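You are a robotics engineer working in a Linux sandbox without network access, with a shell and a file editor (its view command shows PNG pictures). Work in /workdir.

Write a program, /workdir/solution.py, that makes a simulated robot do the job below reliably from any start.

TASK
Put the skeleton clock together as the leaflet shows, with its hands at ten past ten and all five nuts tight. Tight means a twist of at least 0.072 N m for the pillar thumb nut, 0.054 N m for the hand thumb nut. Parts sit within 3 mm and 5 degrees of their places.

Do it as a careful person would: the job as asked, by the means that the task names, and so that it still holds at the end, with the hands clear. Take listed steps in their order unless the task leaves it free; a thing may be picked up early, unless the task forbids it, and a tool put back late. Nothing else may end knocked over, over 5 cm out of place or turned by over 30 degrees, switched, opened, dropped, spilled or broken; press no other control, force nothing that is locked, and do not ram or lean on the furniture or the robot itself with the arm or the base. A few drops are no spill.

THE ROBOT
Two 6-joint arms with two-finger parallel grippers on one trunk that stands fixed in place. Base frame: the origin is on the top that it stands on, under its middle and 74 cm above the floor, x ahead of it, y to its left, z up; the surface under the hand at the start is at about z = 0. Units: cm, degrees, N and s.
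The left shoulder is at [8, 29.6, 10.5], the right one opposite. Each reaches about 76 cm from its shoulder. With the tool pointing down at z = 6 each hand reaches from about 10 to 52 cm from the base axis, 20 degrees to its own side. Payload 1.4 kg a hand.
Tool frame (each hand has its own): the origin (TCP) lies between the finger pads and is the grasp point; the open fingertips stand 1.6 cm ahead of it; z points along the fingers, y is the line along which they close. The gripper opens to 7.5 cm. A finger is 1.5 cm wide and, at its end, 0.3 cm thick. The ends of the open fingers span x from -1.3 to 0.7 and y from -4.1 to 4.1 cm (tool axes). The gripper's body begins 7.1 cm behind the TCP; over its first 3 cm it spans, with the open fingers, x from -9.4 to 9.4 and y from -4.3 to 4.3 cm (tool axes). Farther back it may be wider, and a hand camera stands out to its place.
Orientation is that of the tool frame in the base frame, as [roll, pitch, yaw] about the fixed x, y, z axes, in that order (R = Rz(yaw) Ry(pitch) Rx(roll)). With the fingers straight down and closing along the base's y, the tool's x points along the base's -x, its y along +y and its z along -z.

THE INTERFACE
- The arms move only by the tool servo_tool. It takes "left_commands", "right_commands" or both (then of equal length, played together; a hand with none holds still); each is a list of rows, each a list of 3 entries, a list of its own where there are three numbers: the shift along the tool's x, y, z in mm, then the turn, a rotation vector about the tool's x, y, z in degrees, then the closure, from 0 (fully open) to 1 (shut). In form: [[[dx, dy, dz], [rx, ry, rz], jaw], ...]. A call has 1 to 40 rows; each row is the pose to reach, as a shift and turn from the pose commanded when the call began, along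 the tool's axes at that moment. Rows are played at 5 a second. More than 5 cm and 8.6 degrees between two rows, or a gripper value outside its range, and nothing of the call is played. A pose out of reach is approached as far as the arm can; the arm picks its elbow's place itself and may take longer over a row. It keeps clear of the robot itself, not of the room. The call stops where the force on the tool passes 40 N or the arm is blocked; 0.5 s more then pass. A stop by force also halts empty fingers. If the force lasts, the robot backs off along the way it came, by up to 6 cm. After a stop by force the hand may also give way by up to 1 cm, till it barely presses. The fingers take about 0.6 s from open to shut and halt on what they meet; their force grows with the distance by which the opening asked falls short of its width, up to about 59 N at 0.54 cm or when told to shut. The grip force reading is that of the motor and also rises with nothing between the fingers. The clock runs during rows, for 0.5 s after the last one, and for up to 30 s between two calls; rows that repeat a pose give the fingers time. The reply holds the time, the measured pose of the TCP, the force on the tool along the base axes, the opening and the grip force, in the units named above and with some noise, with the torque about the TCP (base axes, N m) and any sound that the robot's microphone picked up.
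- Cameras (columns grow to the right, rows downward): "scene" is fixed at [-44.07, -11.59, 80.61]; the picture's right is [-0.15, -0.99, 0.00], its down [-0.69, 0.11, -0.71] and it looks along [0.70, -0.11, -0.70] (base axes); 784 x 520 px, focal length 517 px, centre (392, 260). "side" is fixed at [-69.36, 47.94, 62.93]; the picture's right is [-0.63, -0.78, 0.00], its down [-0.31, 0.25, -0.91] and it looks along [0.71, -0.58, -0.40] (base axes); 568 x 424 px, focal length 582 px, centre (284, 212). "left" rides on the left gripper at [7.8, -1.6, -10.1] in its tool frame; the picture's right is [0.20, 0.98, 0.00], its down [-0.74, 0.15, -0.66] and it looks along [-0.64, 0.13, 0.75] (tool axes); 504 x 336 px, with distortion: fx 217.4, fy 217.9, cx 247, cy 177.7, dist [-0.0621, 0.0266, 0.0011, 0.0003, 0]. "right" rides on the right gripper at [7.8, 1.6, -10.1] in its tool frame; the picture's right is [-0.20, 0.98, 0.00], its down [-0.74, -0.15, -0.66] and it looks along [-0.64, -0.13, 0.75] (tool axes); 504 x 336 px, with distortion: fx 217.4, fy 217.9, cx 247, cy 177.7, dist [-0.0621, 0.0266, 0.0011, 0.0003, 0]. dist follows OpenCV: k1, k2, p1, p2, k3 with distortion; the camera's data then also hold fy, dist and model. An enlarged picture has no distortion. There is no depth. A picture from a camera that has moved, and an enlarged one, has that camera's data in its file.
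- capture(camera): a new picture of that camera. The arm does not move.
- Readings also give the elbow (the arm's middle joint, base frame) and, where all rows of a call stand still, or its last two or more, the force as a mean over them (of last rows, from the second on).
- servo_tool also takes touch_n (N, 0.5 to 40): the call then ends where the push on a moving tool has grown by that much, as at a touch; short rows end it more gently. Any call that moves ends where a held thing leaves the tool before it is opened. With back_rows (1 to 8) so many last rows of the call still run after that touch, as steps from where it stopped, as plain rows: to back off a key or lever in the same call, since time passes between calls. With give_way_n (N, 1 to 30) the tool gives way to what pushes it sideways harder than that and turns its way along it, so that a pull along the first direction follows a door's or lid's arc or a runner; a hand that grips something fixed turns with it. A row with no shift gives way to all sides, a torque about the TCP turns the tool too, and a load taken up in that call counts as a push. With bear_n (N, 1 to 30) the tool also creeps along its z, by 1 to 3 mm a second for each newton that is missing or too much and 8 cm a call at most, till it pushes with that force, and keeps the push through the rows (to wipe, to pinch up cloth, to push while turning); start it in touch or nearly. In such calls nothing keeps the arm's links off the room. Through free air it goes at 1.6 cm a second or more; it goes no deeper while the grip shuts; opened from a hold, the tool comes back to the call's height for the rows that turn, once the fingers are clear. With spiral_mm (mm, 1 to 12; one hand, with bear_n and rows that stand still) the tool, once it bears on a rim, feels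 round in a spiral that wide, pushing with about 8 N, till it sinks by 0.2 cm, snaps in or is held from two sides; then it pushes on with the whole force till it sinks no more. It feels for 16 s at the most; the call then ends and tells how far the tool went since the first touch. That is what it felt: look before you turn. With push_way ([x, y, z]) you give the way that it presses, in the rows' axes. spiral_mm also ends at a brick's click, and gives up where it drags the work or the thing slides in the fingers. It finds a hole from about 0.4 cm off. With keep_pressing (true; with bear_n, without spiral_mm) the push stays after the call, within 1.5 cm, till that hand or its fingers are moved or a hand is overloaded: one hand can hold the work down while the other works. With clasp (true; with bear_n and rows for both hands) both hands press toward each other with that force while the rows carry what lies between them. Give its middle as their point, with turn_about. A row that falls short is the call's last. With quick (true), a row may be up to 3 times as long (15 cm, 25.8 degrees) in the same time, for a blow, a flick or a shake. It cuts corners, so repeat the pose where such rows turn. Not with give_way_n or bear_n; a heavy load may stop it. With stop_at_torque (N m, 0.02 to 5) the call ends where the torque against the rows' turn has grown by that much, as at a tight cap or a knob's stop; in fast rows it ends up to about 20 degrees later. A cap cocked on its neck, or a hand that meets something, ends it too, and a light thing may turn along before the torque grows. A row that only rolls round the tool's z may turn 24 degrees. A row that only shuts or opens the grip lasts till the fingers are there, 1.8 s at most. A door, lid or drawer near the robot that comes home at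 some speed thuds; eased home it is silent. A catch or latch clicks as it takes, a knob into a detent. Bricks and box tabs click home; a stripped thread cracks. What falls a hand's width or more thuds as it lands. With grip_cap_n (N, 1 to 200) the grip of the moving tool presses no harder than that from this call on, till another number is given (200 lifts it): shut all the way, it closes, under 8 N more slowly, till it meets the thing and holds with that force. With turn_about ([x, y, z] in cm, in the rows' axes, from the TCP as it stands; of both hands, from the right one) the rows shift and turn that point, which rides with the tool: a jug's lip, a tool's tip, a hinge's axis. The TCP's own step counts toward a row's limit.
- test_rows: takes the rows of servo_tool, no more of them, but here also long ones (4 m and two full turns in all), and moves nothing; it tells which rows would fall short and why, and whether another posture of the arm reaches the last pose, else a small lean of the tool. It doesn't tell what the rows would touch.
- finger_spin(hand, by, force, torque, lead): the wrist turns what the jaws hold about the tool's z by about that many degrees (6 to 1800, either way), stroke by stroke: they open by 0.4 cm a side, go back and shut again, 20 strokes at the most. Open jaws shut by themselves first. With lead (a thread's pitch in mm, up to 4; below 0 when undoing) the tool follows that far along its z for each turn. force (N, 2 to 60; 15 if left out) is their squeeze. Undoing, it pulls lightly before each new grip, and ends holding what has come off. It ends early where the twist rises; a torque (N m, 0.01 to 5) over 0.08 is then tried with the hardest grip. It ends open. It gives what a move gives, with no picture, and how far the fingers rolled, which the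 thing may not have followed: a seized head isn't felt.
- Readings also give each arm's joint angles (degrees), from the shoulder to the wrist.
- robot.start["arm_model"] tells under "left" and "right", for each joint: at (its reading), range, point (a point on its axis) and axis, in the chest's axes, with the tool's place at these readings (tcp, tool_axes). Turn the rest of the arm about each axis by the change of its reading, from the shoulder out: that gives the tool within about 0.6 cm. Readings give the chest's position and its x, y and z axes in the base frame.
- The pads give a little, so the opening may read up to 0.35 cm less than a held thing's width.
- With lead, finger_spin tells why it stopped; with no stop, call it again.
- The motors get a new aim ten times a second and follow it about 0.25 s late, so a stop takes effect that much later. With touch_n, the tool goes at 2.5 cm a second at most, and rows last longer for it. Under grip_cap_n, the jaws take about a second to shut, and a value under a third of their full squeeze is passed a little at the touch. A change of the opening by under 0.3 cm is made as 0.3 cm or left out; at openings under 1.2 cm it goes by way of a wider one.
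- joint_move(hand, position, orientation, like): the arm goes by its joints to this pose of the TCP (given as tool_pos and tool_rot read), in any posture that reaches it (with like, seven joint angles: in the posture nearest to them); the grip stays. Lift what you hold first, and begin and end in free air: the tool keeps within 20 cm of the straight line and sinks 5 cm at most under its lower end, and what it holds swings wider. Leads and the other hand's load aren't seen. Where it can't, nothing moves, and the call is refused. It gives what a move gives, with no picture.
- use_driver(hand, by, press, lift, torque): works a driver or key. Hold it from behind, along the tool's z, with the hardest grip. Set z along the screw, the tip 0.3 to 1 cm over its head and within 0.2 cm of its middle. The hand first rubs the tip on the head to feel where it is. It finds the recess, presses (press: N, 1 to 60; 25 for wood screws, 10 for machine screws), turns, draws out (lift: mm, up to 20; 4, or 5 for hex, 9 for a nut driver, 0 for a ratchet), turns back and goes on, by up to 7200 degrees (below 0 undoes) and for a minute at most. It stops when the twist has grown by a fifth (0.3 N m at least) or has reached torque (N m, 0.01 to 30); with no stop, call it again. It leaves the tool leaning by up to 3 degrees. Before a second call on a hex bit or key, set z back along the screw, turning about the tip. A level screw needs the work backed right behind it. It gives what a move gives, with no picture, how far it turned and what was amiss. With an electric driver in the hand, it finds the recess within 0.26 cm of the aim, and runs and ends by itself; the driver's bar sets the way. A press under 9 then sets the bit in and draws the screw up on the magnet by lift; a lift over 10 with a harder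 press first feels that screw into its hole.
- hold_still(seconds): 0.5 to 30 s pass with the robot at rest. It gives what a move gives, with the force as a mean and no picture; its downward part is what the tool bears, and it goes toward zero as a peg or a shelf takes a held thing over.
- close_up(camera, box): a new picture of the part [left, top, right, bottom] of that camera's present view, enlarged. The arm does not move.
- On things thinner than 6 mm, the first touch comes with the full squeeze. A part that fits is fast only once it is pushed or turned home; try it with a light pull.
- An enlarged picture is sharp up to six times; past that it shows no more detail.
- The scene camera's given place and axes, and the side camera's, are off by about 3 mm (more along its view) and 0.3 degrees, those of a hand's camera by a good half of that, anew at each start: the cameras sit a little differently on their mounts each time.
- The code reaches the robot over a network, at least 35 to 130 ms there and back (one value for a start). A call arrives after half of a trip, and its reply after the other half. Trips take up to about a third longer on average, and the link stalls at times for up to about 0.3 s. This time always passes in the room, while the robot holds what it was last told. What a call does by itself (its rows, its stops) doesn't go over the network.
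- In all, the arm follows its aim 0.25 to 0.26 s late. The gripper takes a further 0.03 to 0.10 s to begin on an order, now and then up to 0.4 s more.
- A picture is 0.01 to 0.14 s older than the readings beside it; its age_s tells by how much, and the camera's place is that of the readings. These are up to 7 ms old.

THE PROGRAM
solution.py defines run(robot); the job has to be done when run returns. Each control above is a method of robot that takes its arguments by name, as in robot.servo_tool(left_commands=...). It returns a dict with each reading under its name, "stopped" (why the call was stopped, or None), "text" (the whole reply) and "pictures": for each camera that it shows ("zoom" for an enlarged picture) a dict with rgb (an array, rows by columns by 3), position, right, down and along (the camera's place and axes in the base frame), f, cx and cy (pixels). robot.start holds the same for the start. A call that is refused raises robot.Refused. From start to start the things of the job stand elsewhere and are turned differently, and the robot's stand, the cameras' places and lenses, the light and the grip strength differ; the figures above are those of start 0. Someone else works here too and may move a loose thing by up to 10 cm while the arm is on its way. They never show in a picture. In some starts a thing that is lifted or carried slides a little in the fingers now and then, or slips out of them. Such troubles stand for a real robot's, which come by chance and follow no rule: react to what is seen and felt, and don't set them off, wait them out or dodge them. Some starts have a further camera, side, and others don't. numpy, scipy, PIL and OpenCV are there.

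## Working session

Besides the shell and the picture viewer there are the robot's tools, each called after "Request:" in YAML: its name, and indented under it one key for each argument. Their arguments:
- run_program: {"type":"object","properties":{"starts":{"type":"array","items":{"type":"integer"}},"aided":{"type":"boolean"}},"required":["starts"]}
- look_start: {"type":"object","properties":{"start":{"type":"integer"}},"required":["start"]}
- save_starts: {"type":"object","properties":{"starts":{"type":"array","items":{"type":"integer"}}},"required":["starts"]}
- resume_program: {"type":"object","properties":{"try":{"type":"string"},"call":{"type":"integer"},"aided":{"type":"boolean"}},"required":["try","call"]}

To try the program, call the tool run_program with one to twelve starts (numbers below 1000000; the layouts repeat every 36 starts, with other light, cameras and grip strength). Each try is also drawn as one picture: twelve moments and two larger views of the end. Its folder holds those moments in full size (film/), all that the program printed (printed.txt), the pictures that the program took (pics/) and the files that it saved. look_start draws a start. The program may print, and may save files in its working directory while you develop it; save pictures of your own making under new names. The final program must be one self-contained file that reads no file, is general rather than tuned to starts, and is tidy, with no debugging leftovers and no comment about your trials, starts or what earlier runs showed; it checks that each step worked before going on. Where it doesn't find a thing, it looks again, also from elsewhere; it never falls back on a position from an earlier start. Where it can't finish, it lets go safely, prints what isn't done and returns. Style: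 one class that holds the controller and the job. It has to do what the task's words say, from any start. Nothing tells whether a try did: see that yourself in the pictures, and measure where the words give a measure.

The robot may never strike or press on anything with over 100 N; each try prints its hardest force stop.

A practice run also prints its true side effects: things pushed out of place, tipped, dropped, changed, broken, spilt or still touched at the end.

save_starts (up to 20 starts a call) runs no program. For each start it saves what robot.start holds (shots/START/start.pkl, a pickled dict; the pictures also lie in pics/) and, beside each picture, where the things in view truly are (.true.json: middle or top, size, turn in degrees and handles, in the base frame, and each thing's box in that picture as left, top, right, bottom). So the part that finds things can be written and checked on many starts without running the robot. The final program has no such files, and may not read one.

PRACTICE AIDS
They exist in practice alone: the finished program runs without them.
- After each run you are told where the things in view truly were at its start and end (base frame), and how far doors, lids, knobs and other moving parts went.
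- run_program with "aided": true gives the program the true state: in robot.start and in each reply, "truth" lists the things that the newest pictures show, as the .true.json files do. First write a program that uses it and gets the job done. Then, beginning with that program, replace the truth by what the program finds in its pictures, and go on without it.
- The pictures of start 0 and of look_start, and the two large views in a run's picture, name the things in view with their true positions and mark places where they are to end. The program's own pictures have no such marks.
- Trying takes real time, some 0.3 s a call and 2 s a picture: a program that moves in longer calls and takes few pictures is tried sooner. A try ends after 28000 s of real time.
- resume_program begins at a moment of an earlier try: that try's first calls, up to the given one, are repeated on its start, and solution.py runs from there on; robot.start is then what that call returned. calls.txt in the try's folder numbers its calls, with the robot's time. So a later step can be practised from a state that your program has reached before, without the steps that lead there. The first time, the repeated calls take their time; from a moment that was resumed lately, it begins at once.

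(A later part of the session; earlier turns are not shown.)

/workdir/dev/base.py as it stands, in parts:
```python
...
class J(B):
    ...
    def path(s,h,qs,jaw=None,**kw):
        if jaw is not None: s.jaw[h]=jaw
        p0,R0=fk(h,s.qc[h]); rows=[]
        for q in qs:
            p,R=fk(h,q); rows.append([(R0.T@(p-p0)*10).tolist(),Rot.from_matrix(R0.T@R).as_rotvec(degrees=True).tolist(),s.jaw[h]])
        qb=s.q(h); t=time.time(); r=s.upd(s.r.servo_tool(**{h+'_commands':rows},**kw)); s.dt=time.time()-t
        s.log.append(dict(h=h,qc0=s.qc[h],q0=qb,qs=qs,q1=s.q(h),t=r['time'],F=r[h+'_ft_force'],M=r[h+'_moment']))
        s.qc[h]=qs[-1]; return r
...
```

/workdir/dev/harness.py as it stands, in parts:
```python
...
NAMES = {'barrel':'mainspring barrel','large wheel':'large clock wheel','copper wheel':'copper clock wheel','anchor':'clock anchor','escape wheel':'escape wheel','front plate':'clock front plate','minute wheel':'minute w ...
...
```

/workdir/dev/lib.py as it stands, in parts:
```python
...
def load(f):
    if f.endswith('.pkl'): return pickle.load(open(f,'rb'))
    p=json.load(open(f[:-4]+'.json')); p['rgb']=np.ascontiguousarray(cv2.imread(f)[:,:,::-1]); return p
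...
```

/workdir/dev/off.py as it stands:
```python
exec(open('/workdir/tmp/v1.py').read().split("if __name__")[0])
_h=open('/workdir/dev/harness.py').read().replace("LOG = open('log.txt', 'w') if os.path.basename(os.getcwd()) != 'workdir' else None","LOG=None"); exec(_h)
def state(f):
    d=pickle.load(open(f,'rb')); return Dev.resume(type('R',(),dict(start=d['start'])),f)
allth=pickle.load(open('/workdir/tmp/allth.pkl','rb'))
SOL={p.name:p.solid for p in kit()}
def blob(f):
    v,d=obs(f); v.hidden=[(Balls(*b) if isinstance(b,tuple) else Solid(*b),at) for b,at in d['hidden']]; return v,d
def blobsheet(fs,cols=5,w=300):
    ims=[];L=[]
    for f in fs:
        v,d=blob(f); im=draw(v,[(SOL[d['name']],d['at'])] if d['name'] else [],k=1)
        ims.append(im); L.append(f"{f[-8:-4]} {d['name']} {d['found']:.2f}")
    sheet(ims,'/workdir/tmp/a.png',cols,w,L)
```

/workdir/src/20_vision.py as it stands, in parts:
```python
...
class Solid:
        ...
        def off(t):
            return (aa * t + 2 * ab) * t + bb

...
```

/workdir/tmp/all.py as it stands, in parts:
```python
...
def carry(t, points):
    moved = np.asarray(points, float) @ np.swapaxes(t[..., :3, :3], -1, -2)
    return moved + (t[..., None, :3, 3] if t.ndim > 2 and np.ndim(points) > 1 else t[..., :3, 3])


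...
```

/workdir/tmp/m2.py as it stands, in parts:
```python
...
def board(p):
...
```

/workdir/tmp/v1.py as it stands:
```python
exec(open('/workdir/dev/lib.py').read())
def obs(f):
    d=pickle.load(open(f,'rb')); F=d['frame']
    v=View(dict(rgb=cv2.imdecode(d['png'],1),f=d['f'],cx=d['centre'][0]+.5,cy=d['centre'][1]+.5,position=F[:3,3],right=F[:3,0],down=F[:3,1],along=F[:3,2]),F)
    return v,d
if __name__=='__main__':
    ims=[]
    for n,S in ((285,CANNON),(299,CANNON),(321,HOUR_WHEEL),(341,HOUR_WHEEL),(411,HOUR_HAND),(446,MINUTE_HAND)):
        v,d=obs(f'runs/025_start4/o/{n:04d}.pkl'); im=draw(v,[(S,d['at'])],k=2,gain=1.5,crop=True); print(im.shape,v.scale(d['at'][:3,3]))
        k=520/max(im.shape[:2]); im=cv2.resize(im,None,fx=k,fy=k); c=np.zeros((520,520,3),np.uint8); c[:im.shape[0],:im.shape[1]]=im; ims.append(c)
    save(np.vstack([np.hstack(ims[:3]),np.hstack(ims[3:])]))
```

Request:
run_program:
  starts: [0,3,5,6,7,20,21,29,33,35]

```text
start 0: the program ran to its end; ended at 154 s after 151 calls; force stops 0; side effects: none; picture: runs/034_start0/film.png
truly, at the start (base frame, cm): clock backboard middle [35.7, -25.7, 6.3], turned -41.0 degrees; mainspring barrel middle [25.8, -7.1, 2.4], turned -145.0 degrees; large clock wheel middle [-0.1, -15.2, 1.8], turned 16.0 degrees; copper clock wheel middle [-7.3, -8.5, 1.9], turned -47.0 degrees; escape wheel middle [24.2, -40.3, 2.2], turned -174.0 degrees; clock anchor middle [40.8, -12.2, 2.2], turned -20.0 degrees; clock front plate middle [46.1, -41.5, 1.2], turned -49.0 degrees; cannon pinion middle [18.2, 0.6, 2.4], turned -7.0 degrees; minute wheel middle [22.4, 8.0, 0.7], turned 151.0 degrees; hour wheel middle [36.6, -3.7, 1.1], turned 110.0 degrees; clock dial middle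 [38.2, -58.6, 1.3], turned -166.0 degrees; hour hand middle [68.3, -47.9, 0.4], turned -175.0 degrees; minute hand middle [74.3, -27.3, 0.4], turned -1.0 degrees; pillar thumb nut middle [53.7, -35.0, 0.5], turned 143.0 degrees; pillar thumb nut middle [53.5, -27.2, 0.5], turned 26.0 degrees; pillar thumb nut middle [61.0, -41.2, 0.5], turned 29.0 degrees
truly, at the end (base frame, cm): clock backboard middle [35.7, -25.7, 6.3], turned -41.0 degrees; mainspring barrel middle [25.8, -7.1, 2.4], turned -145.0 degrees; large clock wheel middle [-0.1, -15.2, 1.8], turned 16.0 degrees; copper clock wheel middle [-7.3, -8.5, 1.9], turned -47.0 degrees; escape wheel middle [24.2, -40.3, 2.2], turned -174.0 degrees; clock anchor middle [40.8, -12.2, 2.2], turned -20.0 degrees; clock front plate middle [46.1, -41.5, 1.2], turned -49.0 degrees; cannon pinion middle [18.2, 0.6, 2.4], turned -7.0 degrees; minute wheel middle [22.4, 8.0, 0.7], turned 151.0 degrees; hour wheel middle [36.6, -3.7, 1.1], turned 110.0 degrees; clock dial middle [38.2, -58.6, 1.3], turned -166.0 degrees; hour hand middle [68.3, -47.9, 0.4], turned -175.0 degrees; minute hand middle [74.3, -27.3, 0.4], turned -1.0 degrees; pillar thumb nut middle [53.7, -35.0, 0.5], turned 143.0 degrees; pillar thumb nut middle [53.5, -27.2, 0.5], turned 26.0 degrees; pillar thumb nut middle [61.0, -41.2, 0.5], turned 29.0 degrees
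missing []
done

start 3: the program ran to its end; ended at 228 s after 192 calls; force stops 0; side effects: none; picture: runs/034_start3/film.png
truly, at the start (base frame, cm): clock backboard middle [25.5, -8.1, 6.3], turned 5.0 degrees; mainspring barrel middle [43.1, 29.3, 2.2], turned 163.0 degrees; large clock wheel middle [26.6, 10.1, 2.8], turned -64.0 degrees; copper clock wheel middle [46.8, 19.3, 1.9], turned -85.0 degrees; escape wheel middle [7.8, 15.3, 2.2], turned -150.0 degrees; clock anchor middle [18.0, 33.2, 2.2], turned -9.0 degrees; clock front plate middle [29.4, -30.1, 1.2], turned -76.0 degrees; cannon pinion middle [38.2, -11.2, 1.4], turned 73.0 degrees; minute wheel middle [13.9, 21.3, 0.7], turned 140.0 degrees; hour wheel middle [13.3, 7.6, 1.1], turned -15.0 degrees; clock dial middle [18.9, -48.0, 1.3], turned -40.0 degrees; hour hand middle [50.3, -47.2, 0.4], turned -31.0 degrees; minute hand middle [39.3, -53.8, 0.4], turned -10.0 degrees; pillar thumb nut middle [48.9, -17.1, 0.5], turned 130.0 degrees; pillar thumb nut middle [47.5, -10.4, 0.5], turned -172.0 degrees; pillar thumb nut middle [45.0, -21.2, 0.5], turned -151.0 degrees
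truly, at the end (base frame, cm): clock backboard middle [25.5, -8.1, 6.3], turned 5.0 degrees; mainspring barrel middle [43.1, 29.3, 2.2], turned 163.0 degrees; large clock wheel middle [26.6, 10.1, 2.8], turned -64.0 degrees; copper clock wheel middle [46.8, 19.3, 1.9], turned -85.0 degrees; escape wheel middle [7.8, 15.3, 2.2], turned -150.0 degrees; clock anchor middle [18.0, 33.2, 2.2], turned -9.0 degrees; clock front plate middle [29.4, -30.1, 1.2], turned -76.0 degrees; cannon pinion middle [38.2, -11.2, 1.4], turned 73.0 degrees; minute wheel middle [13.9, 21.3, 0.7], turned 140.0 degrees; hour wheel middle [13.3, 7.6, 1.1], turned -15.0 degrees; clock dial middle [18.9, -48.0, 1.3], turned -40.0 degrees; hour hand middle [50.3, -47.2, 0.4], turned -31.0 degrees; minute hand middle [39.3, -53.8, 0.4], turned -10.0 degrees; pillar thumb nut middle [48.9, -17.1, 0.5], turned 130.0 degrees; pillar thumb nut middle [47.5, -10.4, 0.5], turned -172.0 degrees; pillar thumb nut middle [45.0, -21.2, 0.5], turned -151.0 degrees
missing ['barrel']
done

start 5: the program ran to its end; ended at 194 s after 166 calls; force stops 0; side effects: none; picture: runs/034_start5/film.png
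truly, at the start (base frame, cm): clock backboard middle [29.8, -8.2, 6.3], turned -88.0 degrees; mainspring barrel middle [15.4, -15.2, 1.4], turned 112.0 degrees; large clock wheel middle [41.2, 9.1, 2.8], turned 121.0 degrees; copper clock wheel middle [48.8, 7.2, 2.9], turned -20.0 degrees; escape wheel middle [53.5, 27.4, 1.1], turned -96.0 degrees; clock anchor middle [39.1, 33.1, 2.2], turned -115.0 degrees; clock front plate middle [28.4, -28.3, 1.2], turned -94.0 degrees; cannon pinion middle [43.3, -4.0, 1.4], turned -108.0 degrees; minute wheel middle [49.3, 14.9, 1.7], turned -54.0 degrees; hour wheel middle [15.0, 13.9, 1.1], turned 170.0 degrees; clock dial middle [18.7, -44.5, 1.3], turned 14.0 degrees; hour hand middle [32.2, -50.4, 0.4], turned -101.0 degrees; minute hand middle [40.3, -36.9, 0.4], turned -58.0 degrees; pillar thumb nut middle [42.7, -17.5, 0.5], turned -19.0 degrees; pillar thumb nut middle [48.5, -25.4, 0.5], turned -107.0 degrees; pillar thumb nut middle [44.0, -25.3, 0.5], turned -135.0 degrees
truly, at the end (base frame, cm): clock backboard middle [29.8, -8.2, 6.3], turned -88.0 degrees; mainspring barrel middle [15.4, -15.2, 1.4], turned 112.0 degrees; large clock wheel middle [41.2, 9.1, 2.8], turned 121.0 degrees; copper clock wheel middle [48.8, 7.2, 2.9], turned -20.0 degrees; escape wheel middle [53.5, 27.4, 1.1], turned -96.0 degrees; clock anchor middle [39.1, 33.1, 2.2], turned -115.0 degrees; clock front plate middle [28.4, -28.3, 1.2], turned -94.0 degrees; cannon pinion middle [43.3, -4.0, 1.4], turned -108.0 degrees; minute wheel middle [49.3, 14.9, 1.7], turned -54.0 degrees; hour wheel middle [15.0, 13.9, 1.1], turned 170.0 degrees; clock dial middle [18.7, -44.5, 1.3], turned 14.0 degrees; hour hand middle [32.2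, -50.4, 0.4], turned -101.0 degrees; minute hand middle [40.3, -36.9, 0.4], turned -58.0 degrees; pillar thumb nut middle [42.7, -17.5, 0.5], turned -19.0 degrees; pillar thumb nut middle [48.5, -25.4, 0.5], turned -107.0 degrees; pillar thumb nut middle [44.0, -25.3, 0.5], turned -135.0 degrees
missing ['escape wheel']
done

start 6: the program ran to its end; ended at 186 s after 181 calls; force stops 0; side effects: none; picture: runs/034_start6/film.png
truly, at the start (base frame, cm): clock backboard middle [22.5, -16.7, 6.3], turned -160.0 degrees; mainspring barrel middle [14.4, 16.5, 1.4], turned -107.0 degrees; large clock wheel middle [35.2, 0.6, 2.8], turned -91.0 degrees; copper clock wheel middle [21.6, -1.6, 1.9], turned 118.0 degrees; escape wheel middle [36.4, 20.6, 3.2], turned -172.0 degrees; clock anchor middle [44.4, -10.4, 2.2], turned 154.0 degrees; clock front plate middle [28.6, -35.0, 1.2], turned 8.0 degrees; cannon pinion middle [50.4, 8.4, 0.5], turned 103.0 degrees; minute wheel middle [32.6, 6.5, 1.7], turned 79.0 degrees; hour wheel middle [45.6, 19.7, 2.1], turned -64.0 degrees; clock dial middle [13.2, -52.5, 1.3], turned -54.0 degrees; hour hand middle [43.8, -56.4, 0.4], turned 44.0 degrees; minute hand middle [34.9, -62.4, 0.4], turned -111.0 degrees; pillar thumb nut middle [38.4, -19.9, 0.5], turned -171.0 degrees; pillar thumb nut middle [50.9, -41.4, 0.5], turned -28.0 degrees; pillar thumb nut middle [18.0, -30.0, 0.5], turned -56.0 degrees
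truly, at the end (base frame, cm): clock backboard middle [22.5, -16.7, 6.3], turned -160.0 degrees; mainspring barrel middle [14.4, 16.5, 1.4], turned -107.0 degrees; large clock wheel middle [35.2, 0.6, 2.8], turned -91.0 degrees; copper clock wheel middle [21.6, -1.6, 1.9], turned 118.0 degrees; escape wheel middle [36.4, 20.6, 3.2], turned -172.0 degrees; clock anchor middle [44.4, -10.4, 2.2], turned 154.0 degrees; clock front plate middle [28.6, -35.0, 1.2], turned 8.0 degrees; cannon pinion middle [50.4, 8.4, 0.5], turned 103.0 degrees; minute wheel middle [32.6, 6.5, 1.7], turned 79.0 degrees; hour wheel middle [45.6, 19.7, 2.1], turned -64.0 degrees; clock dial middle [13.2, -52.5, 1.3], turned -54.0 degrees; hour hand middle [43.8, -56.4, 0.4], turned 44.0 degrees; minute hand middle [34.9, -62.4, 0.4], turned -111.0 degrees; pillar thumb nut middle [38.4, -19.9, 0.5], turned -171.0 degrees; pillar thumb nut middle [50.9, -41.4, 0.5], turned -28.0 degrees; pillar thumb nut middle [18.0, -30.0, 0.5], turned -56.0 degrees
missing ['cannon pinion']
done

start 7: the program ran to its end; ended at 120 s after 104 calls; force stops 0; side effects: none; picture: runs/034_start7/film.png
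truly, at the start (base frame, cm): clock backboard middle [22.0, 23.3, 6.3], turned 93.0 degrees; mainspring barrel middle [36.8, 43.7, 2.4], turned -110.0 degrees; large clock wheel middle [7.5, 47.1, 1.8], turned 19.0 degrees; copper clock wheel middle [39.5, 54.5, 2.9], turned -29.0 degrees; escape wheel middle [41.6, 30.3, 2.2], turned -59.0 degrees; clock anchor middle [47.3, 57.0, 3.2], turned 43.0 degrees; clock front plate middle [35.6, 6.4, 1.2], turned 7.0 degrees; cannon pinion middle [34.6, 58.2, 2.4], turned 75.0 degrees; minute wheel middle [34.1, 16.2, 0.7], turned 127.0 degrees; hour wheel middle [24.1, 47.8, 1.7], turned 45.0 degrees; clock dial middle [20.7, -10.6, 1.3], turned -178.0 degrees; hour hand middle [33.0, -15.1, 0.4], turned -63.0 degrees; minute hand middle [41.7, -9.7, 0.4], turned 101.0 degrees; pillar thumb nut middle [42.2, 24.7, 0.5], turned 12.0 degrees; pillar thumb nut middle [47.0, 20.7, 0.5], turned -149.0 degrees; pillar thumb nut middle [45.6, -2.3, 0.5], turned 169.0 degrees
truly, at the end (base frame, cm): clock backboard middle [22.0, 23.3, 6.3], turned 93.0 degrees; mainspring barrel middle [36.8, 43.7, 2.4], turned -110.0 degrees; large clock wheel middle [7.5, 47.1, 1.8], turned 19.0 degrees; copper clock wheel middle [39.5, 54.5, 2.9], turned -29.0 degrees; escape wheel middle [41.6, 30.3, 2.2], turned -59.0 degrees; clock anchor middle [47.3, 57.0, 3.2], turned 43.0 degrees; clock front plate middle [35.6, 6.4, 1.2], turned 7.0 degrees; cannon pinion middle [34.6, 58.2, 2.4], turned 75.0 degrees; minute wheel middle [34.1, 16.2, 0.7], turned 127.0 degrees; hour wheel middle [24.1, 47.8, 1.7], turned 45.0 degrees; clock dial middle [20.7, -10.6, 1.3], turned -178.0 degrees; hour hand middle [33.0, -15.1, 0.4], turned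 -63.0 degrees; minute hand middle [41.7, -9.7, 0.4], turned 101.0 degrees; pillar thumb nut middle [42.2, 24.7, 0.5], turned 12.0 degrees; pillar thumb nut middle [47.0, 20.7, 0.5], turned -149.0 degrees; pillar thumb nut middle [45.6, -2.3, 0.5], turned 169.0 degrees
FAILED Trouble('the arm was stopped on its way') ['run:1671', 'search:1319', 'travel:970']

start 20: the program ran to its end; ended at 195 s after 201 calls; force stops 0; side effects: none; picture: runs/034_start20/film.png
truly, at the start (base frame, cm): clock backboard middle [28.1, 6.3, 6.3], turned -85.0 degrees; mainspring barrel middle [42.9, 11.7, 1.4], turned -102.0 degrees; large clock wheel middle [18.6, 38.1, 1.8], turned -34.0 degrees; copper clock wheel middle [6.1, 15.1, 1.9], turned 129.0 degrees; escape wheel middle [26.8, 23.0, 3.2], turned -139.0 degrees; clock anchor middle [43.4, 28.4, 3.2], turned -101.0 degrees; clock front plate middle [33.7, -14.0, 1.2], turned -106.0 degrees; cannon pinion middle [47.5, 35.9, 2.4], turned 41.0 degrees; minute wheel middle [26.3, 33.4, 1.5], turned 98.0 degrees; hour wheel middle [47.0, 42.6, 2.1], turned -167.0 degrees; clock dial middle [36.2, -41.3, 1.3], turned -78.0 degrees; hour hand middle [49.9, -17.9, 0.4], turned -21.0 degrees; minute hand middle [50.6, -37.3, 0.4], turned -96.0 degrees; pillar thumb nut middle [42.4, -0.2, 0.5], turned 129.0 degrees; pillar thumb nut middle [48.7, -4.1, 0.5], turned -80.0 degrees; pillar thumb nut middle [47.1, 4.3, 0.5], turned 3.0 degrees
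truly, at the end (base frame, cm): clock backboard middle [28.1, 6.3, 6.3], turned -85.0 degrees; mainspring barrel middle [42.9, 11.7, 1.4], turned -102.0 degrees; large clock wheel middle [18.6, 38.1, 1.8], turned -34.0 degrees; copper clock wheel middle [6.1, 15.1, 1.9], turned 129.0 degrees; escape wheel middle [26.8, 23.0, 3.2], turned -139.0 degrees; clock anchor middle [43.4, 28.4, 3.2], turned -101.0 degrees; clock front plate middle [33.7, -14.0, 1.2], turned -106.0 degrees; cannon pinion middle [47.5, 35.9, 2.4], turned 41.0 degrees; minute wheel middle [26.3, 33.4, 1.5], turned 98.0 degrees; hour wheel middle [47.0, 42.6, 2.1], turned -167.0 degrees; clock dial middle [36.2, -41.3, 1.3], turned -78.0 degrees; hour hand middle [49.9, -17.9, 0.4], turned -21.0 degrees; pillar thumb nut middle [42.4, -0.2, 0.5], turned 129.0 degrees; pillar thumb nut middle [48.7, -4.1, 0.5], turned -80.0 degrees; pillar thumb nut middle [47.1, 4.3, 0.5], turned 3.0 degrees; pillar thumb nut middle [44.1, -11.9, 0.5], turned 147.0 degrees
missing ['minute wheel']
done

start 21: the program ran to its end; ended at 172 s after 164 calls; force stops 0; side effects: none; picture: runs/034_start21/film.png
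truly, at the start (base frame, cm): clock backboard middle [33.5, 14.7, 6.3], turned -92.0 degrees; mainspring barrel middle [13.2, 17.4, 1.4], turned -176.0 degrees; large clock wheel middle [21.3, 41.4, 1.8], turned -119.0 degrees; copper clock wheel middle [51.2, 35.6, 1.9], turned -136.0 degrees; escape wheel middle [20.4, 12.8, 2.2], turned -70.0 degrees; clock anchor middle [52.4, 42.8, 2.2], turned 164.0 degrees; clock front plate middle [15.3, -3.1, 1.2], turned -60.0 degrees; cannon pinion middle [46.8, 48.8, 1.4], turned 32.0 degrees; minute wheel middle [37.4, 35.5, 1.7], turned -2.0 degrees; hour wheel middle [16.5, 25.1, 1.1], turned 174.0 degrees; clock dial middle [20.2, -27.4, 1.3], turned 67.0 degrees; hour hand middle [46.6, -18.3, 0.4], turned 50.0 degrees; minute hand middle [29.2, -38.5, 0.4], turned 110.0 degrees; pillar thumb nut middle [26.4, -1.3, 0.5], turned -124.0 degrees; pillar thumb nut middle [36.5, -5.5, 0.5], turned -84.0 degrees; pillar thumb nut middle [35.9, -10.0, 0.5], turned -5.0 degrees
truly, at the end (base frame, cm): clock backboard middle [33.5, 14.7, 6.3], turned -92.0 degrees; mainspring barrel middle [13.2, 17.4, 1.4], turned -176.0 degrees; large clock wheel middle [21.3, 41.4, 1.8], turned -119.0 degrees; copper clock wheel middle [51.2, 35.6, 1.9], turned -136.0 degrees; escape wheel middle [20.4, 12.8, 2.2], turned -70.0 degrees; clock anchor middle [52.4, 42.8, 2.2], turned 164.0 degrees; clock front plate middle [15.3, -3.1, 1.2], turned -60.0 degrees; cannon pinion middle [46.8, 48.8, 1.4], turned 32.0 degrees; minute wheel middle [37.4, 35.5, 1.7], turned -2.0 degrees; hour wheel middle [16.5, 25.1, 1.1], turned 174.0 degrees; clock dial middle [20.2, -27.4, 1.3], turned 67.0 degrees; hour hand middle [46.6, -18.3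, 0.4], turned 50.0 degrees; minute hand middle [29.2, -38.5, 0.4], turned 110.0 degrees; pillar thumb nut middle [26.4, -1.3, 0.5], turned -124.0 degrees; pillar thumb nut middle [36.5, -5.5, 0.5], turned -84.0 degrees; pillar thumb nut middle [35.9, -10.0, 0.5], turned -5.0 degrees
missing ['large wheel']
done

start 29: the program ran to its end; ended at 203 s after 189 calls; force stops 0; side effects: none; picture: runs/034_start29/film.png
truly, at the start (base frame, cm): clock backboard middle [23.6, 0.8, 6.3], turned -87.0 degrees; mainspring barrel middle [28.9, 42.1, 1.4], turned 93.0 degrees; large clock wheel middle [44.9, 16.7, 2.8], turned -33.0 degrees; copper clock wheel middle [40.5, -7.2, 1.9], turned 45.0 degrees; escape wheel middle [36.0, 38.7, 2.2], turned -107.0 degrees; clock anchor middle [43.6, 6.8, 2.2], turned 34.0 degrees; clock front plate middle [23.4, -20.2, 1.2], turned -47.0 degrees; cannon pinion middle [25.4, 29.0, 1.4], turned -176.0 degrees; minute wheel middle [24.0, 14.1, 0.7], turned -111.0 degrees; hour wheel middle [33.0, 28.5, 2.1], turned -143.0 degrees; clock dial middle [27.1, -38.0, 1.3], turned -27.0 degrees; hour hand middle [53.4, -33.6, 0.4], turned -149.0 degrees; minute hand middle [52.8, -48.0, 0.4], turned -148.0 degrees; pillar thumb nut middle [47.5, -12.1, 0.5], turned 33.0 degrees; pillar thumb nut middle [36.3, 0.6, 0.5], turned -166.0 degrees; pillar thumb nut middle [44.3, -19.0, 0.5], turned -35.0 degrees
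truly, at the end (base frame, cm): clock backboard middle [23.6, 0.8, 6.3], turned -87.0 degrees; mainspring barrel middle [28.9, 42.1, 1.4], turned 93.0 degrees; large clock wheel middle [44.9, 16.7, 2.8], turned -33.0 degrees; copper clock wheel middle [40.5, -7.2, 1.9], turned 45.0 degrees; escape wheel middle [36.0, 38.7, 2.2], turned -107.0 degrees; clock anchor middle [43.6, 6.8, 2.2], turned 34.0 degrees; clock front plate middle [23.4, -20.2, 1.2], turned -47.0 degrees; cannon pinion middle [25.4, 29.0, 1.4], turned -176.0 degrees; minute wheel middle [24.0, 14.1, 0.7], turned -111.0 degrees; hour wheel middle [33.0, 28.5, 2.1], turned -143.0 degrees; clock dial middle [27.1, -38.0, 1.3], turned -27.0 degrees; hour hand middle [53.4, -33.6, 0.4], turned -149.0 degrees; minute hand middle [52.8, -48.0, 0.4], turned -148.0 degrees; pillar thumb nut middle [47.5, -12.1, 0.5], turned 33.0 degrees; pillar thumb nut middle [36.3, 0.6, 0.5], turned -166.0 degrees; pillar thumb nut middle [44.3, -19.0, 0.5], turned -35.0 degrees
missing ['pillar nut 3', 'pillar nut 4']
done

start 33: the program ran to its end; ended at 191 s after 185 calls; force stops 0; side effects: none; picture: runs/034_start33/film.png
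truly, at the start (base frame, cm): clock backboard middle [24.9, 3.6, 6.3], turned 10.0 degrees; mainspring barrel middle [33.9, 30.1, 2.4], turned -78.0 degrees; large clock wheel middle [52.0, 31.0, 1.8], turned 98.0 degrees; copper clock wheel middle [8.7, 16.5, 1.4], turned 52.0 degrees; escape wheel middle [42.1, 11.2, 2.2], turned -137.0 degrees; clock anchor middle [31.5, -11.0, 2.2], turned -174.0 degrees; clock front plate middle [17.9, -15.9, 1.2], turned -6.0 degrees; cannon pinion middle [25.4, 37.2, 2.4], turned -31.0 degrees; minute wheel middle [40.6, 39.9, 1.2], turned 48.0 degrees; hour wheel middle [41.8, 18.0, 2.1], turned -101.0 degrees; clock dial middle [23.6, -35.5, 1.3], turned -28.0 degrees; hour hand middle [51.8, -42.3, 0.4], turned -136.0 degrees; minute hand middle [40.3, -43.5, 0.4], turned -81.0 degrees; pillar thumb nut middle [40.0, -5.9, 0.5], turned -114.0 degrees; pillar thumb nut middle [40.4, -15.5, 0.5], turned 99.0 degrees; pillar thumb nut middle [39.1, -11.9, 0.5], turned 36.0 degrees
truly, at the end (base frame, cm): clock backboard middle [24.9, 3.6, 6.3], turned 10.0 degrees; mainspring barrel middle [33.9, 30.1, 2.4], turned -78.0 degrees; large clock wheel middle [52.0, 31.0, 1.8], turned 98.0 degrees; copper clock wheel middle [8.7, 16.5, 1.4], turned 52.0 degrees; escape wheel middle [42.1, 11.2, 2.2], turned -137.0 degrees; clock anchor middle [31.5, -11.0, 2.2], turned -174.0 degrees; clock front plate middle [17.9, -15.9, 1.2], turned -6.0 degrees; cannon pinion middle [25.4, 37.2, 2.4], turned -31.0 degrees; minute wheel middle [40.6, 39.9, 1.2], turned 48.0 degrees; hour wheel middle [41.8, 18.0, 2.1], turned -101.0 degrees; clock dial middle [23.6, -35.5, 1.3], turned -28.0 degrees; hour hand middle [51.8, -42.3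, 0.4], turned -136.0 degrees; minute hand middle [40.3, -43.5, 0.4], turned -81.0 degrees; pillar thumb nut middle [40.0, -5.9, 0.5], turned -114.0 degrees; pillar thumb nut middle [40.4, -15.5, 0.5], turned 99.0 degrees; pillar thumb nut middle [39.1, -11.9, 0.5], turned 36.0 degrees
missing ['copper wheel', 'minute wheel']
done

start 35: the program ran to its end; ended at 167 s after 172 calls; force stops 0; side effects: none; picture: runs/034_start35/film.png
truly, at the start (base frame, cm): clock backboard middle [33.6, 12.2, 6.3], turned -99.0 degrees; mainspring barrel middle [23.1, 43.2, 2.4], turned -29.0 degrees; large clock wheel middle [49.4, 35.3, 1.8], turned -43.0 degrees; copper clock wheel middle [29.1, 57.6, 1.9], turned -63.0 degrees; escape wheel middle [20.3, 19.8, 2.2], turned -62.0 degrees; clock anchor middle [34.9, 31.7, 3.2], turned -123.0 degrees; clock front plate middle [21.5, -9.5, 1.2], turned -61.0 degrees; cannon pinion middle [20.4, 36.4, 0.5], turned 91.0 degrees; minute wheel middle [54.4, 43.2, 0.7], turned -37.0 degrees; hour wheel middle [22.9, 30.5, 2.1], turned 157.0 degrees; clock dial middle [26.2, -27.9, 1.3], turned 5.0 degrees; hour hand middle [49.4, -25.1, 0.4], turned -95.0 degrees; minute hand middle [38.2, -39.5, 0.4], turned 77.0 degrees; pillar thumb nut middle [42.4, -0.6, 0.5], turned -50.0 degrees; pillar thumb nut middle [41.4, -7.8, 0.5], turned -83.0 degrees; pillar thumb nut middle [42.5, -12.6, 0.5], turned 24.0 degrees
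truly, at the end (base frame, cm): clock backboard middle [33.6, 12.2, 6.3], turned -99.0 degrees; mainspring barrel middle [23.1, 43.2, 2.4], turned -29.0 degrees; large clock wheel middle [49.4, 35.3, 1.8], turned -43.0 degrees; copper clock wheel middle [29.1, 57.6, 1.9], turned -63.0 degrees; escape wheel middle [20.3, 19.8, 2.2], turned -62.0 degrees; clock anchor middle [34.9, 31.7, 3.2], turned -123.0 degrees; clock front plate middle [21.5, -9.5, 1.2], turned -61.0 degrees; cannon pinion middle [20.4, 36.4, 0.5], turned 91.0 degrees; minute wheel middle [54.4, 43.2, 0.7], turned -37.0 degrees; hour wheel middle [22.9, 30.5, 2.1], turned 157.0 degrees; clock dial middle [26.2, -27.9, 1.3], turned 5.0 degrees; hour hand middle [49.4, -25.1, 0.4], turned -95.0 degrees; minute hand middle [38.2, -39.5, 0.4], turned 77.0 degrees; pillar thumb nut middle [42.4, -0.6, 0.5], turned -50.0 degrees; pillar thumb nut middle [41.4, -7.8, 0.5], turned -83.0 degrees; pillar thumb nut middle [42.5, -12.6, 0.5], turned 24.0 degrees
missing ['barrel', 'cannon pinion', 'hour wheel']
done
```

```bash
cd /workdir; python3 dev/cmp.py 034; tail -22 runs/034_start7/log.txt | cut -c1-420 | grep -v '^  File\|^    ' ; python3 - <<'E'
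exec(open('/workdir/dev/off.py').read())
rows=[]
for d in sorted(glob.glob('runs/034_*')):
    st=int(d.split('start')[-1]); th=allth[st]; c=state(sorted(glob.glob(d+'/state_*.pkl'),key=os.path.getmtime)[0]); off=c.board.at[:2,3]-th[0]['centre'][:2]
    for f in sorted(glob.glob(d+'/b/*.pkl')):
        b=pickle.load(open(f,'rb')); p=b['points'].mean(0)[:2]-off
        t=min(th[1:],key=lambda t:np.linalg.norm(p-t['centre'][:2])-max(t['size'][:2])/2); e=np.linalg.norm(p-t['centre'][:2])-max(t['size'][:2])/2
        lab=t['name'] if e<2.5 else None
        got=NAMES.get(b['name'],'pillar thumb nut') if b['name'] else None
        rows.append((f,lab,got,b['found'],t['tilt'],len(b['points'])))
pickle.dump(rows,open('tmp/blobs.pkl','wb'))
ok=[r[3] for r in rows if r[1] and r[1]==r[2] and r[4]<3]; print(len(rows),'right',len(ok),np.percentile(ok,[5,10,25,50,75]))
for r in rows:
    if r[3]>.3 and r[1]!=r[2] and not (r[1] is None and 'nut' in r[2]): print(r[0][9:],*r[1:3],round(r[3],2),r[4:])
print('unlabelled nuts',sorted(round(r[3],2) for r in rows if r[1] is None and r[2] and 'nut' in r[2] and r[3]>.25))
E
```

```text
0 looks 14 ('153', '39') pillar nut 3 e8.0 dz-0.1 tilt 1/0 dyaw -0 @[ 65. -34.]
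3 looks 14 ('227', '60') barrel MISSING; copper wheel e1.0 dz-0.7 tilt 1/0 dyaw 0 @[45. 20.]; pillar nut 4 e2.4 dz-0.4 tilt 2/0 dyaw 0 @[ 45. -12.]; hour wheel e0.5 dz0.9 tilt 1/0 dyaw 0 @[13.  8.]
5 looks 14 ('191', '52') anchor e2.1 dz-0.0 tilt 1/0 dyaw 1 @[38. 35.]; escape wheel MISSING; pillar nut 2 e5.1 dz-0.0 tilt 0/0 dyaw 0 @[ 51. -20.]
6 looks 14 ('179', '63') pillar nut 3 e5.6 dz0.1 tilt 1/0 dyaw 0 @[ 46. -42.]; cannon pinion MISSING
7 no state
20 looks 14 ('192', '71') pillar nut 4 e9.1 dz-0.1 tilt 1/0 dyaw 0 @[ 44. -12.]; minute wheel MISSING; dial e2.3 dz-0.2 tilt 0/0 dyaw -2 @[ 35. -43.]; minute hand e2.2 dz-0.2 tilt 0/0 dyaw -2 @[ 49. -39.]
21 looks 14 ('169', '45') large wheel MISSING; pillar nut 2 e9.3 dz0.2 tilt 0/0 dyaw 0 @[ 28. -14.]; dial e0.8 dz0.8 tilt 1/0 dyaw -1 @[ 20. -28.]
29 looks 14 ('199', '68') pillar nut 3 MISSING; pillar nut 4 MISSING; hour hand e1.5 dz-0.8 tilt 1/0 dyaw -1 @[ 53. -35.]
33 looks 14 ('189', '64') copper wheel MISSING; pillar nut 4 e3.2 dz-0.4 tilt 2/0 dyaw -0 @[ 39. -18.]; minute wheel MISSING; hour hand e3.2 dz-0.4 tilt 1/0 dyaw -3 @[ 51. -46.]; minute hand e2.5 dz-0.2 tilt 1/0 dyaw -1 @[ 39. -46.]
35 looks 13 ('162', '46') barrel MISSING; pillar nut 2 e8.9 dz-0.0 tilt 1/0 dyaw -0 @[ 42. -22.]; cannon pinion MISSING; hour wheel MISSING
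[85 t87 c25]   blob [41.02 24.19] 93 pillar nut 1 0.69 [41.02 24.35  0.47] 0.26
[86 t87 c26]   blob [45.19 -2.55] 100 pillar nut 1 0.59 [45.22 -2.48  0.46] 0.57
[87 t87 c27]   blob [46.7  20.43] 34 pillar nut 1 0.48 [45.87 20.46  0.46] 0.39
[88 t102 c27] look left 80.03 495.45 [ 37.78  30.69 -41.77 -19.26 -27.92  25.12]
[89 t102 c27]   see leaflet 0.47 [ 0.17  1.56 -0.03 -0.34  0.05 -0.09]
[94 t106 c28] look left 57.05 438.46 [ 86.46 -20.8   12.29 -31.08 -21.53  45.08]
   !! 99 servo_tool None | time: 115.8 left hand out of reach, approached as far as the arm can: row 38 (row 38: the arm would meet the other arm; short by 0.6 cm and 1.0 degrees) left joints allow a turn about the tool's z of: [60.0, -20.0]
   !! 101 servo_tool None | time: 117.5 left hand out of reach, approached as far as the arm can: row 1 (row 1: the arm would meet the other arm; short by 0.4 cm and 1.0 degrees) left joints allow a turn about the tool's z of: [60.0, 0.0]
   !! 103 servo_tool None | time: 119.1 left hand out of reach, approached as far as the arm can: row 1 (row 1: the arm would meet the other arm; short by 1.2 cm and 3.0 degrees) left joints allow a turn about the tool's z of: [60.0, 0.0]
Traceback (most recent call last):
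<run_path>.Trouble: the arm was stopped on its way
483 right 221 [0.25 0.45 0.56 0.63 0.7 ]
start0/b/0087.pkl None escape wheel 0.62 (0, 253)
start20/b/0072.pkl clock front plate pillar thumb nut 0.71 (0, 98)
start20/b/0098.pkl None hour hand 0.57 (0, 39)
start20/b/0111.pkl None escape wheel 0.67 (38, 391)
start29/b/0056.pkl pillar thumb nut hand thumb nut 0.42 (0, 83)
start29/b/0058.pkl hour hand pillar thumb nut 0.31 (0, 27)
start29/b/0102.pkl None hour hand 0.42 (0, 179)
start29/b/0176.pkl None copper clock wheel 0.59 (0, 69)
start33/b/0067.pkl None hour hand 0.45 (0, 47)
start5/b/0141.pkl None clock anchor 0.59 (0, 32)
start7/b/0049.pkl None clock anchor 0.7 (0, 135)
start7/b/0084.pkl minute hand pillar thumb nut 0.62 (0, 100)
unlabelled nuts [np.float64(0.29), np.float64(0.31), np.float64(0.31), np.float64(0.32), np.float64(0.33), np.float64(0.36), np.float64(0.37), np.float64(0.38), np.float64(0.38), np.float64(0.4), np.float64(0.41), np.float64(0.41), np.float64(0.41), np.float64(0.41), np.float64(0.43), np.float64(0.47), np.float64(0.47), np.float64(0.48), np.float64(0.48), np.float64(0.52), np.float64(0.54), np.float64(0.56), np.float64(0.56), np.float64(0.56), np.float64(0.6), np.float64(0.61), np.float64(0.61), np.float64(0.62), np.float64(0.63), np.float64(0.64), np.float64(0.64), np.float64(0.64), np.float64(0.65), np.float64(0.65), np.float64(0.66), np.float64(0.66), np.float64(0.66), np.float64(0.66), np.float64(0.67), np.float64(0.68), np.float64(0.71), np.float64(0.73), np.float64(0.73), np.float64(0.75)]
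```

```bash
cd /workdir && python3 - <<'E'
exec(open('/workdir/dev/off.py').read())
rows=pickle.load(open('tmp/blobs.pkl','rb'))
fs=[r[0] for r in rows if r[3]>.3 and r[1]!=r[2] and not (r[1] is None and 'nut' in r[2])]
fs=[f for f in fs if not any(k in f for k in('0087','0111','0049','0084','0072'))]
fs+=[r[0] for r in rows if r[2] and 'nut' in r[2] and .3<r[3]<.47 and r[0] not in fs][:17]
print([f[14:] for f in fs]); blobsheet(fs,6,250)
E
```

```text
['20/b/0098.pkl', '29/b/0056.pkl', '29/b/0058.pkl', '29/b/0102.pkl', '29/b/0176.pkl', '33/b/0067.pkl', '5/b/0141.pkl', '0/b/0122.pkl', '29/b/0101.pkl', '29/b/0135.pkl', '29/b/0160.pkl', '29/b/0177.pkl', '29/b/0178.pkl', '29/b/0187.pkl', '3/b/0150.pkl', '3/b/0175.pkl', '3/b/0176.pkl', '33/b/0051.pkl', '33/b/0127.pkl', '33/b/0176.pkl', '35/b/0074.pkl', '5/b/0109.pkl', '6/b/0067.pkl', '6/b/0080.pkl']
```

View /workdir/tmp/a.png

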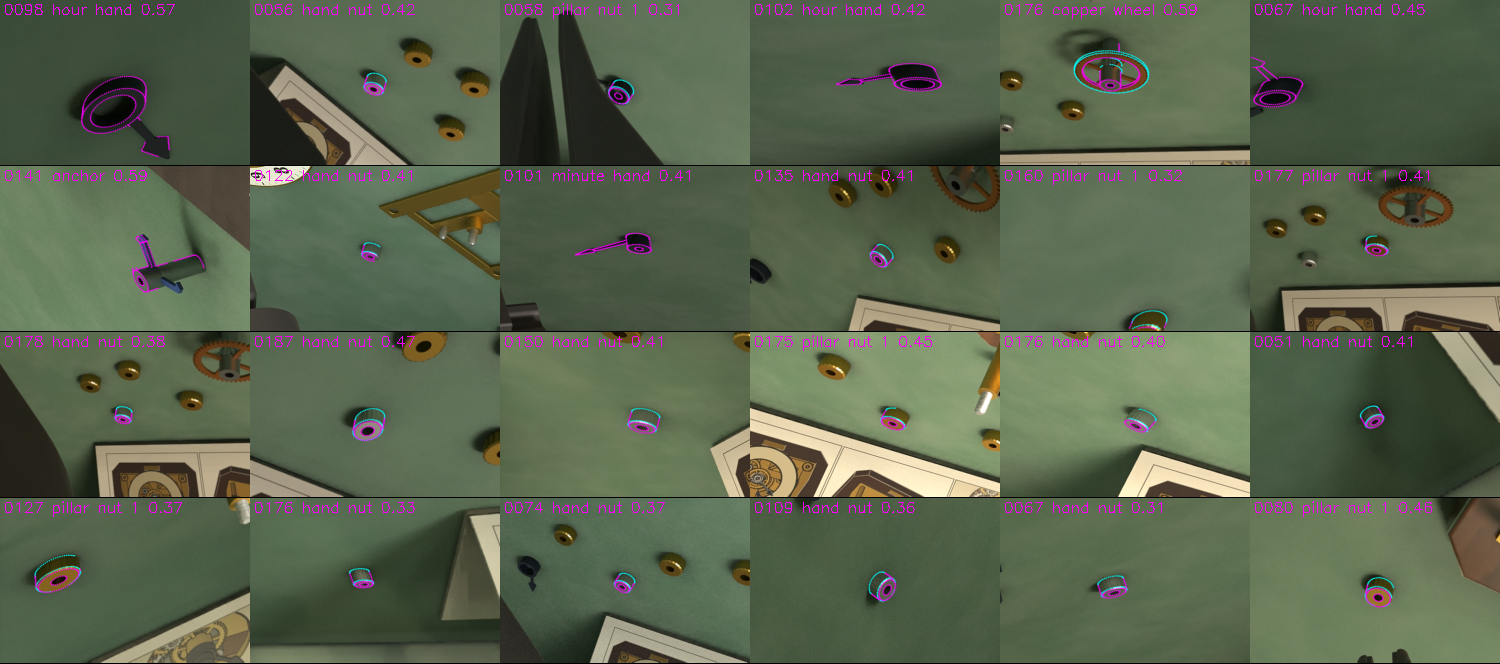

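```bash
cd /workdir && python3 - <<'E'
exec(open('/workdir/dev/off.py').read())
for d in sorted(glob.glob('runs/034_*')):
    st=int(d.split('start')[-1]); th=allth[st]; c=state(sorted(glob.glob(d+'/state_*.pkl'),key=os.path.getmtime)[0])
    S={}
    for f in sorted(glob.glob(d+'/b/*.pkl')):
        b=pickle.load(open(f,'rb'))
        if b['found']>.42 and 'pillar' not in b['name']: S.setdefault(b['name'],[]).append((carry(b['at'],SOL[b['name']].middle),b['frame'][:3,3],f[-8:-4]))
    print(st,[(n[:8],round(float(cdist(*[np.array([x[0][:2] for x in v])]*2).max()),1)) for n,v in S.items() if len(v)>1], np.degrees(np.sqrt(c.doubt.diagonal()[[0,1,2,3,4,5,29]])))
E
grep -n "look\|nut" runs/034_start29/log.txt | cut -c1-120 | head -40
```

```text
0 [] [0.21 0.42 0.64 0.4  0.33 0.43 0.38]
20 [('minute h', 0.6), ('hour han', 2.2), ('hour whe', 0.0)] [0.27 0.45 0.51 0.29 0.23 0.41 0.32]
21 [('hour whe', 0.5), ('hour han', 0.8), ('cannon p', 0.9)] [0.32 0.45 0.49 0.27 0.23 0.39 0.34]
29 [('front pl', 1.1), ('copper w', 0.8), ('minute h', 0.8), ('cannon p', 1.3), ('barrel', 1.3), ('hour han', 3.7), ('escape w', 1.7)] [0.29 0.4  0.47 0.29 0.25 0.41 0.31]
3 [('front pl', 1.6), ('minute h', 1.0), ('hand nut', 1.5), ('escape w', 1.7), ('hour whe', 1.5), ('anchor', 2.3), ('cannon p', 1.4)] [0.24 0.43 0.58 0.39 0.29 0.43 0.32]
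33 [('hour han', 3.5)] [0.27 0.44 0.5  0.29 0.23 0.43 0.31]
35 [('hour han', 1.0)] [0.34 0.46 0.51 0.28 0.23 0.39 0.34]
5 [('anchor', 2.6), ('large wh', 0.4)] [0.26 0.41 0.54 0.37 0.29 0.48 0.35]
6 [('minute h', 0.6), ('hour han', 0.8)] [0.25 0.43 0.59 0.38 0.27 0.41 0.33]
7 [('front pl', 0.6), ('minute w', 0.8)] [0.49 0.58 0.41 0.31 0.27 0.52 0.43]
19:[41 t67 c5] look right 154.0 887.15 [ -2.54 -18.71  13.86 -17.01 -18.98  49.7 ]
25:[51 t67 c8]   blob [35.52 -1.83] 114 pillar nut 1 0.68 [35.69 -1.23  0.15] 1.26
28:[54 t67 c10]   blob [ 42.78 -18.75] 217 minute hand 0.08 [ 43.68 -18.59   0.68] 0.86
29:[55 t67 c11]   blob [ 46.38 -14.05] 116 pillar nut 1 0.55 [ 46.67 -13.6    0.15] 1.27
30:[56 t67 c12]   blob [ 47.73 -19.83] 83 hand nut 0.42 [ 47.89 -19.5    0.41] 0.74
31:[57 t67 c13]   blob [ 51.53 -47.91] 159 minute hand 0.59 [ 52.54 -48.77   0.13] 0.73
32:[58 t67 c13]   blob [ 50.43 -33.38] 27 pillar nut 1 0.31 [ 51.53 -33.23   0.48] 0.33
33:[59 t80 c14] look left 158.0 729.31 [ 28.06 -29.35  10.54  -9.34 -13.95  46.71]
38:[68 t80 c16]   blob [40.75 32.41] 24 pillar nut 1 0.06 [39.76 32.05  1.41] 0.12
39:[69 t80 c16]   blob [47.9  24.85] 18 hand nut 0.06 [46.44 24.92  1.49] 0.09
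40:[70 t91 c17] look left 101.0 628.41 [-49.41 -12.93   5.73  -8.31  18.42 -46.58]
46:[80 t91 c21]   blob [24.55 14.32] 203 minute wheel 0.53 [24.58 14.27  0.85] 0.29
49:[83 t101 c23] look right 74.02 554.47 [-20.45  34.61 -51.18  -8.68 -11.16  44.08]
54:[92 t109 c27] look right 66.0 488.53 [-64.59 -31.24  35.15 -18.68 -10.59  43.47]
59:[101 t109 c30]   blob [ 48.09 -47.23] 176 minute hand 0.41 [ 49.48 -48.26   0.21] 0.82
61:[103 t118 c32] look left 37.06 451.51 [ -2.43  17.26 -30.71  -8.1    2.31 -12.95]
65:[111 t126 c34] look right 36.03 415.52 [ 84.68  10.79 -14.65 -19.16 -14.57  38.02]
73:[123 t136 c40] look left 22.04 393.5 [-28.44   7.46 -18.99 -11.89  -8.59  17.3 ]
76:[130 t136 c41]   blob [36.59  1.04] 68 pillar nut 1 0.68 [36.51  0.99  0.58] 0.91
80:[134 t136 c45]   blob [ 47.62 -11.35] 82 pillar nut 1 0.69 [ 47.75 -11.65   0.28] 1.12
81:[135 t136 c46]   blob [ 48.92 -17.29] 58 hand nut 0.41 [ 48.99 -17.41   0.46] 0.74
83:[137 t149 c47] look left 27.07 366.46 [ 57.93 -28.77  25.74 -16.56 -21.92  48.6 ]
84:[142 t149 c48]   blob [29.41 33.94] 61 minute hand 0.12 [29.52 32.96  0.38] 0.46
86:[144 t158 c50] look right 46.07 320.44 [-39.72 -31.54  11.53  -7.06  -4.7  -44.46]
87:[149 t158 c51]   blob [ 50.21 -47.37] 62 minute hand 0.6 [ 51.73 -48.58   0.06] 1.42
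88:[150 t166 c51] look right 17.05 303.41 [ 64.98   4.93   5.26  -7.44  27.32 -32.54]
93:[159 t166 c55]   blob [29.08 39.12] 18 minute hand 0.07 [27.52 40.54  0.51] 0.1
94:[160 t166 c56]   blob [ 42.33 -14.85] 59 pillar nut 1 0.32 [ 42.83 -14.74   0.61] 0.33
95:[161 t177 c56] look right 9.01 294.4 [113.08 -31.    14.02  -7.14 -20.9   49.42]
98:[168 t185 c58] look left 12.02 282.39 [-74.56  11.2  -23.17  -7.9  -12.07  26.86]
100:[174 t185 c60]   blob [ 44.5  -17.75] 234 minute hand 0.06 [ 44.29 -18.15   0.48] 0.18
101:[175 t185 c61]   blob [43.46  4.68] 51 pillar nut 1 0.07 [44.2   4.92  0.41] 0.31
103:[177 t185 c62]   blob [ 48.47 -13.54] 28 pillar nut 1 0.41 [ 48.35 -12.61   0.47] 0.6
104:[178 t185 c63]   blob [ 49.6  -18.66] 77 hand nut 0.38 [ 49.74 -18.63   0.57] 0.2
105:[179 t199 c64] look right 7.07 275.33 [  8.9    5.98 -20.87  -9.24 -23.3   18.63]
107:[185 t199 c65]   blob [ 43.5 -18.5] 170 minute hand 0.07 [ 43.7  -17.84   0.88] 0.98
108:[186 t199 c66]   blob [ 47.04 -13.98] 67 pillar nut 1 0.57 [ 47.36 -13.26   0.14] 1.25
109:[187 t199 c68]   blob [ 48.62 -19.5 ] 66 hand nut 0.47 [ 48.6 -19.2   0.4] 1.09
110:[188 t199 c68]   blob [ 53.72 -35.81] 26 hand nut 0.05 [ 54.13 -35.79   0.47] 0.06
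111:[189 t199 c68]   blob [ 69.23 -61.31] 28 pillar nut 1 0.05 [ 69.99 -61.37   0.4 ] 0.09
```

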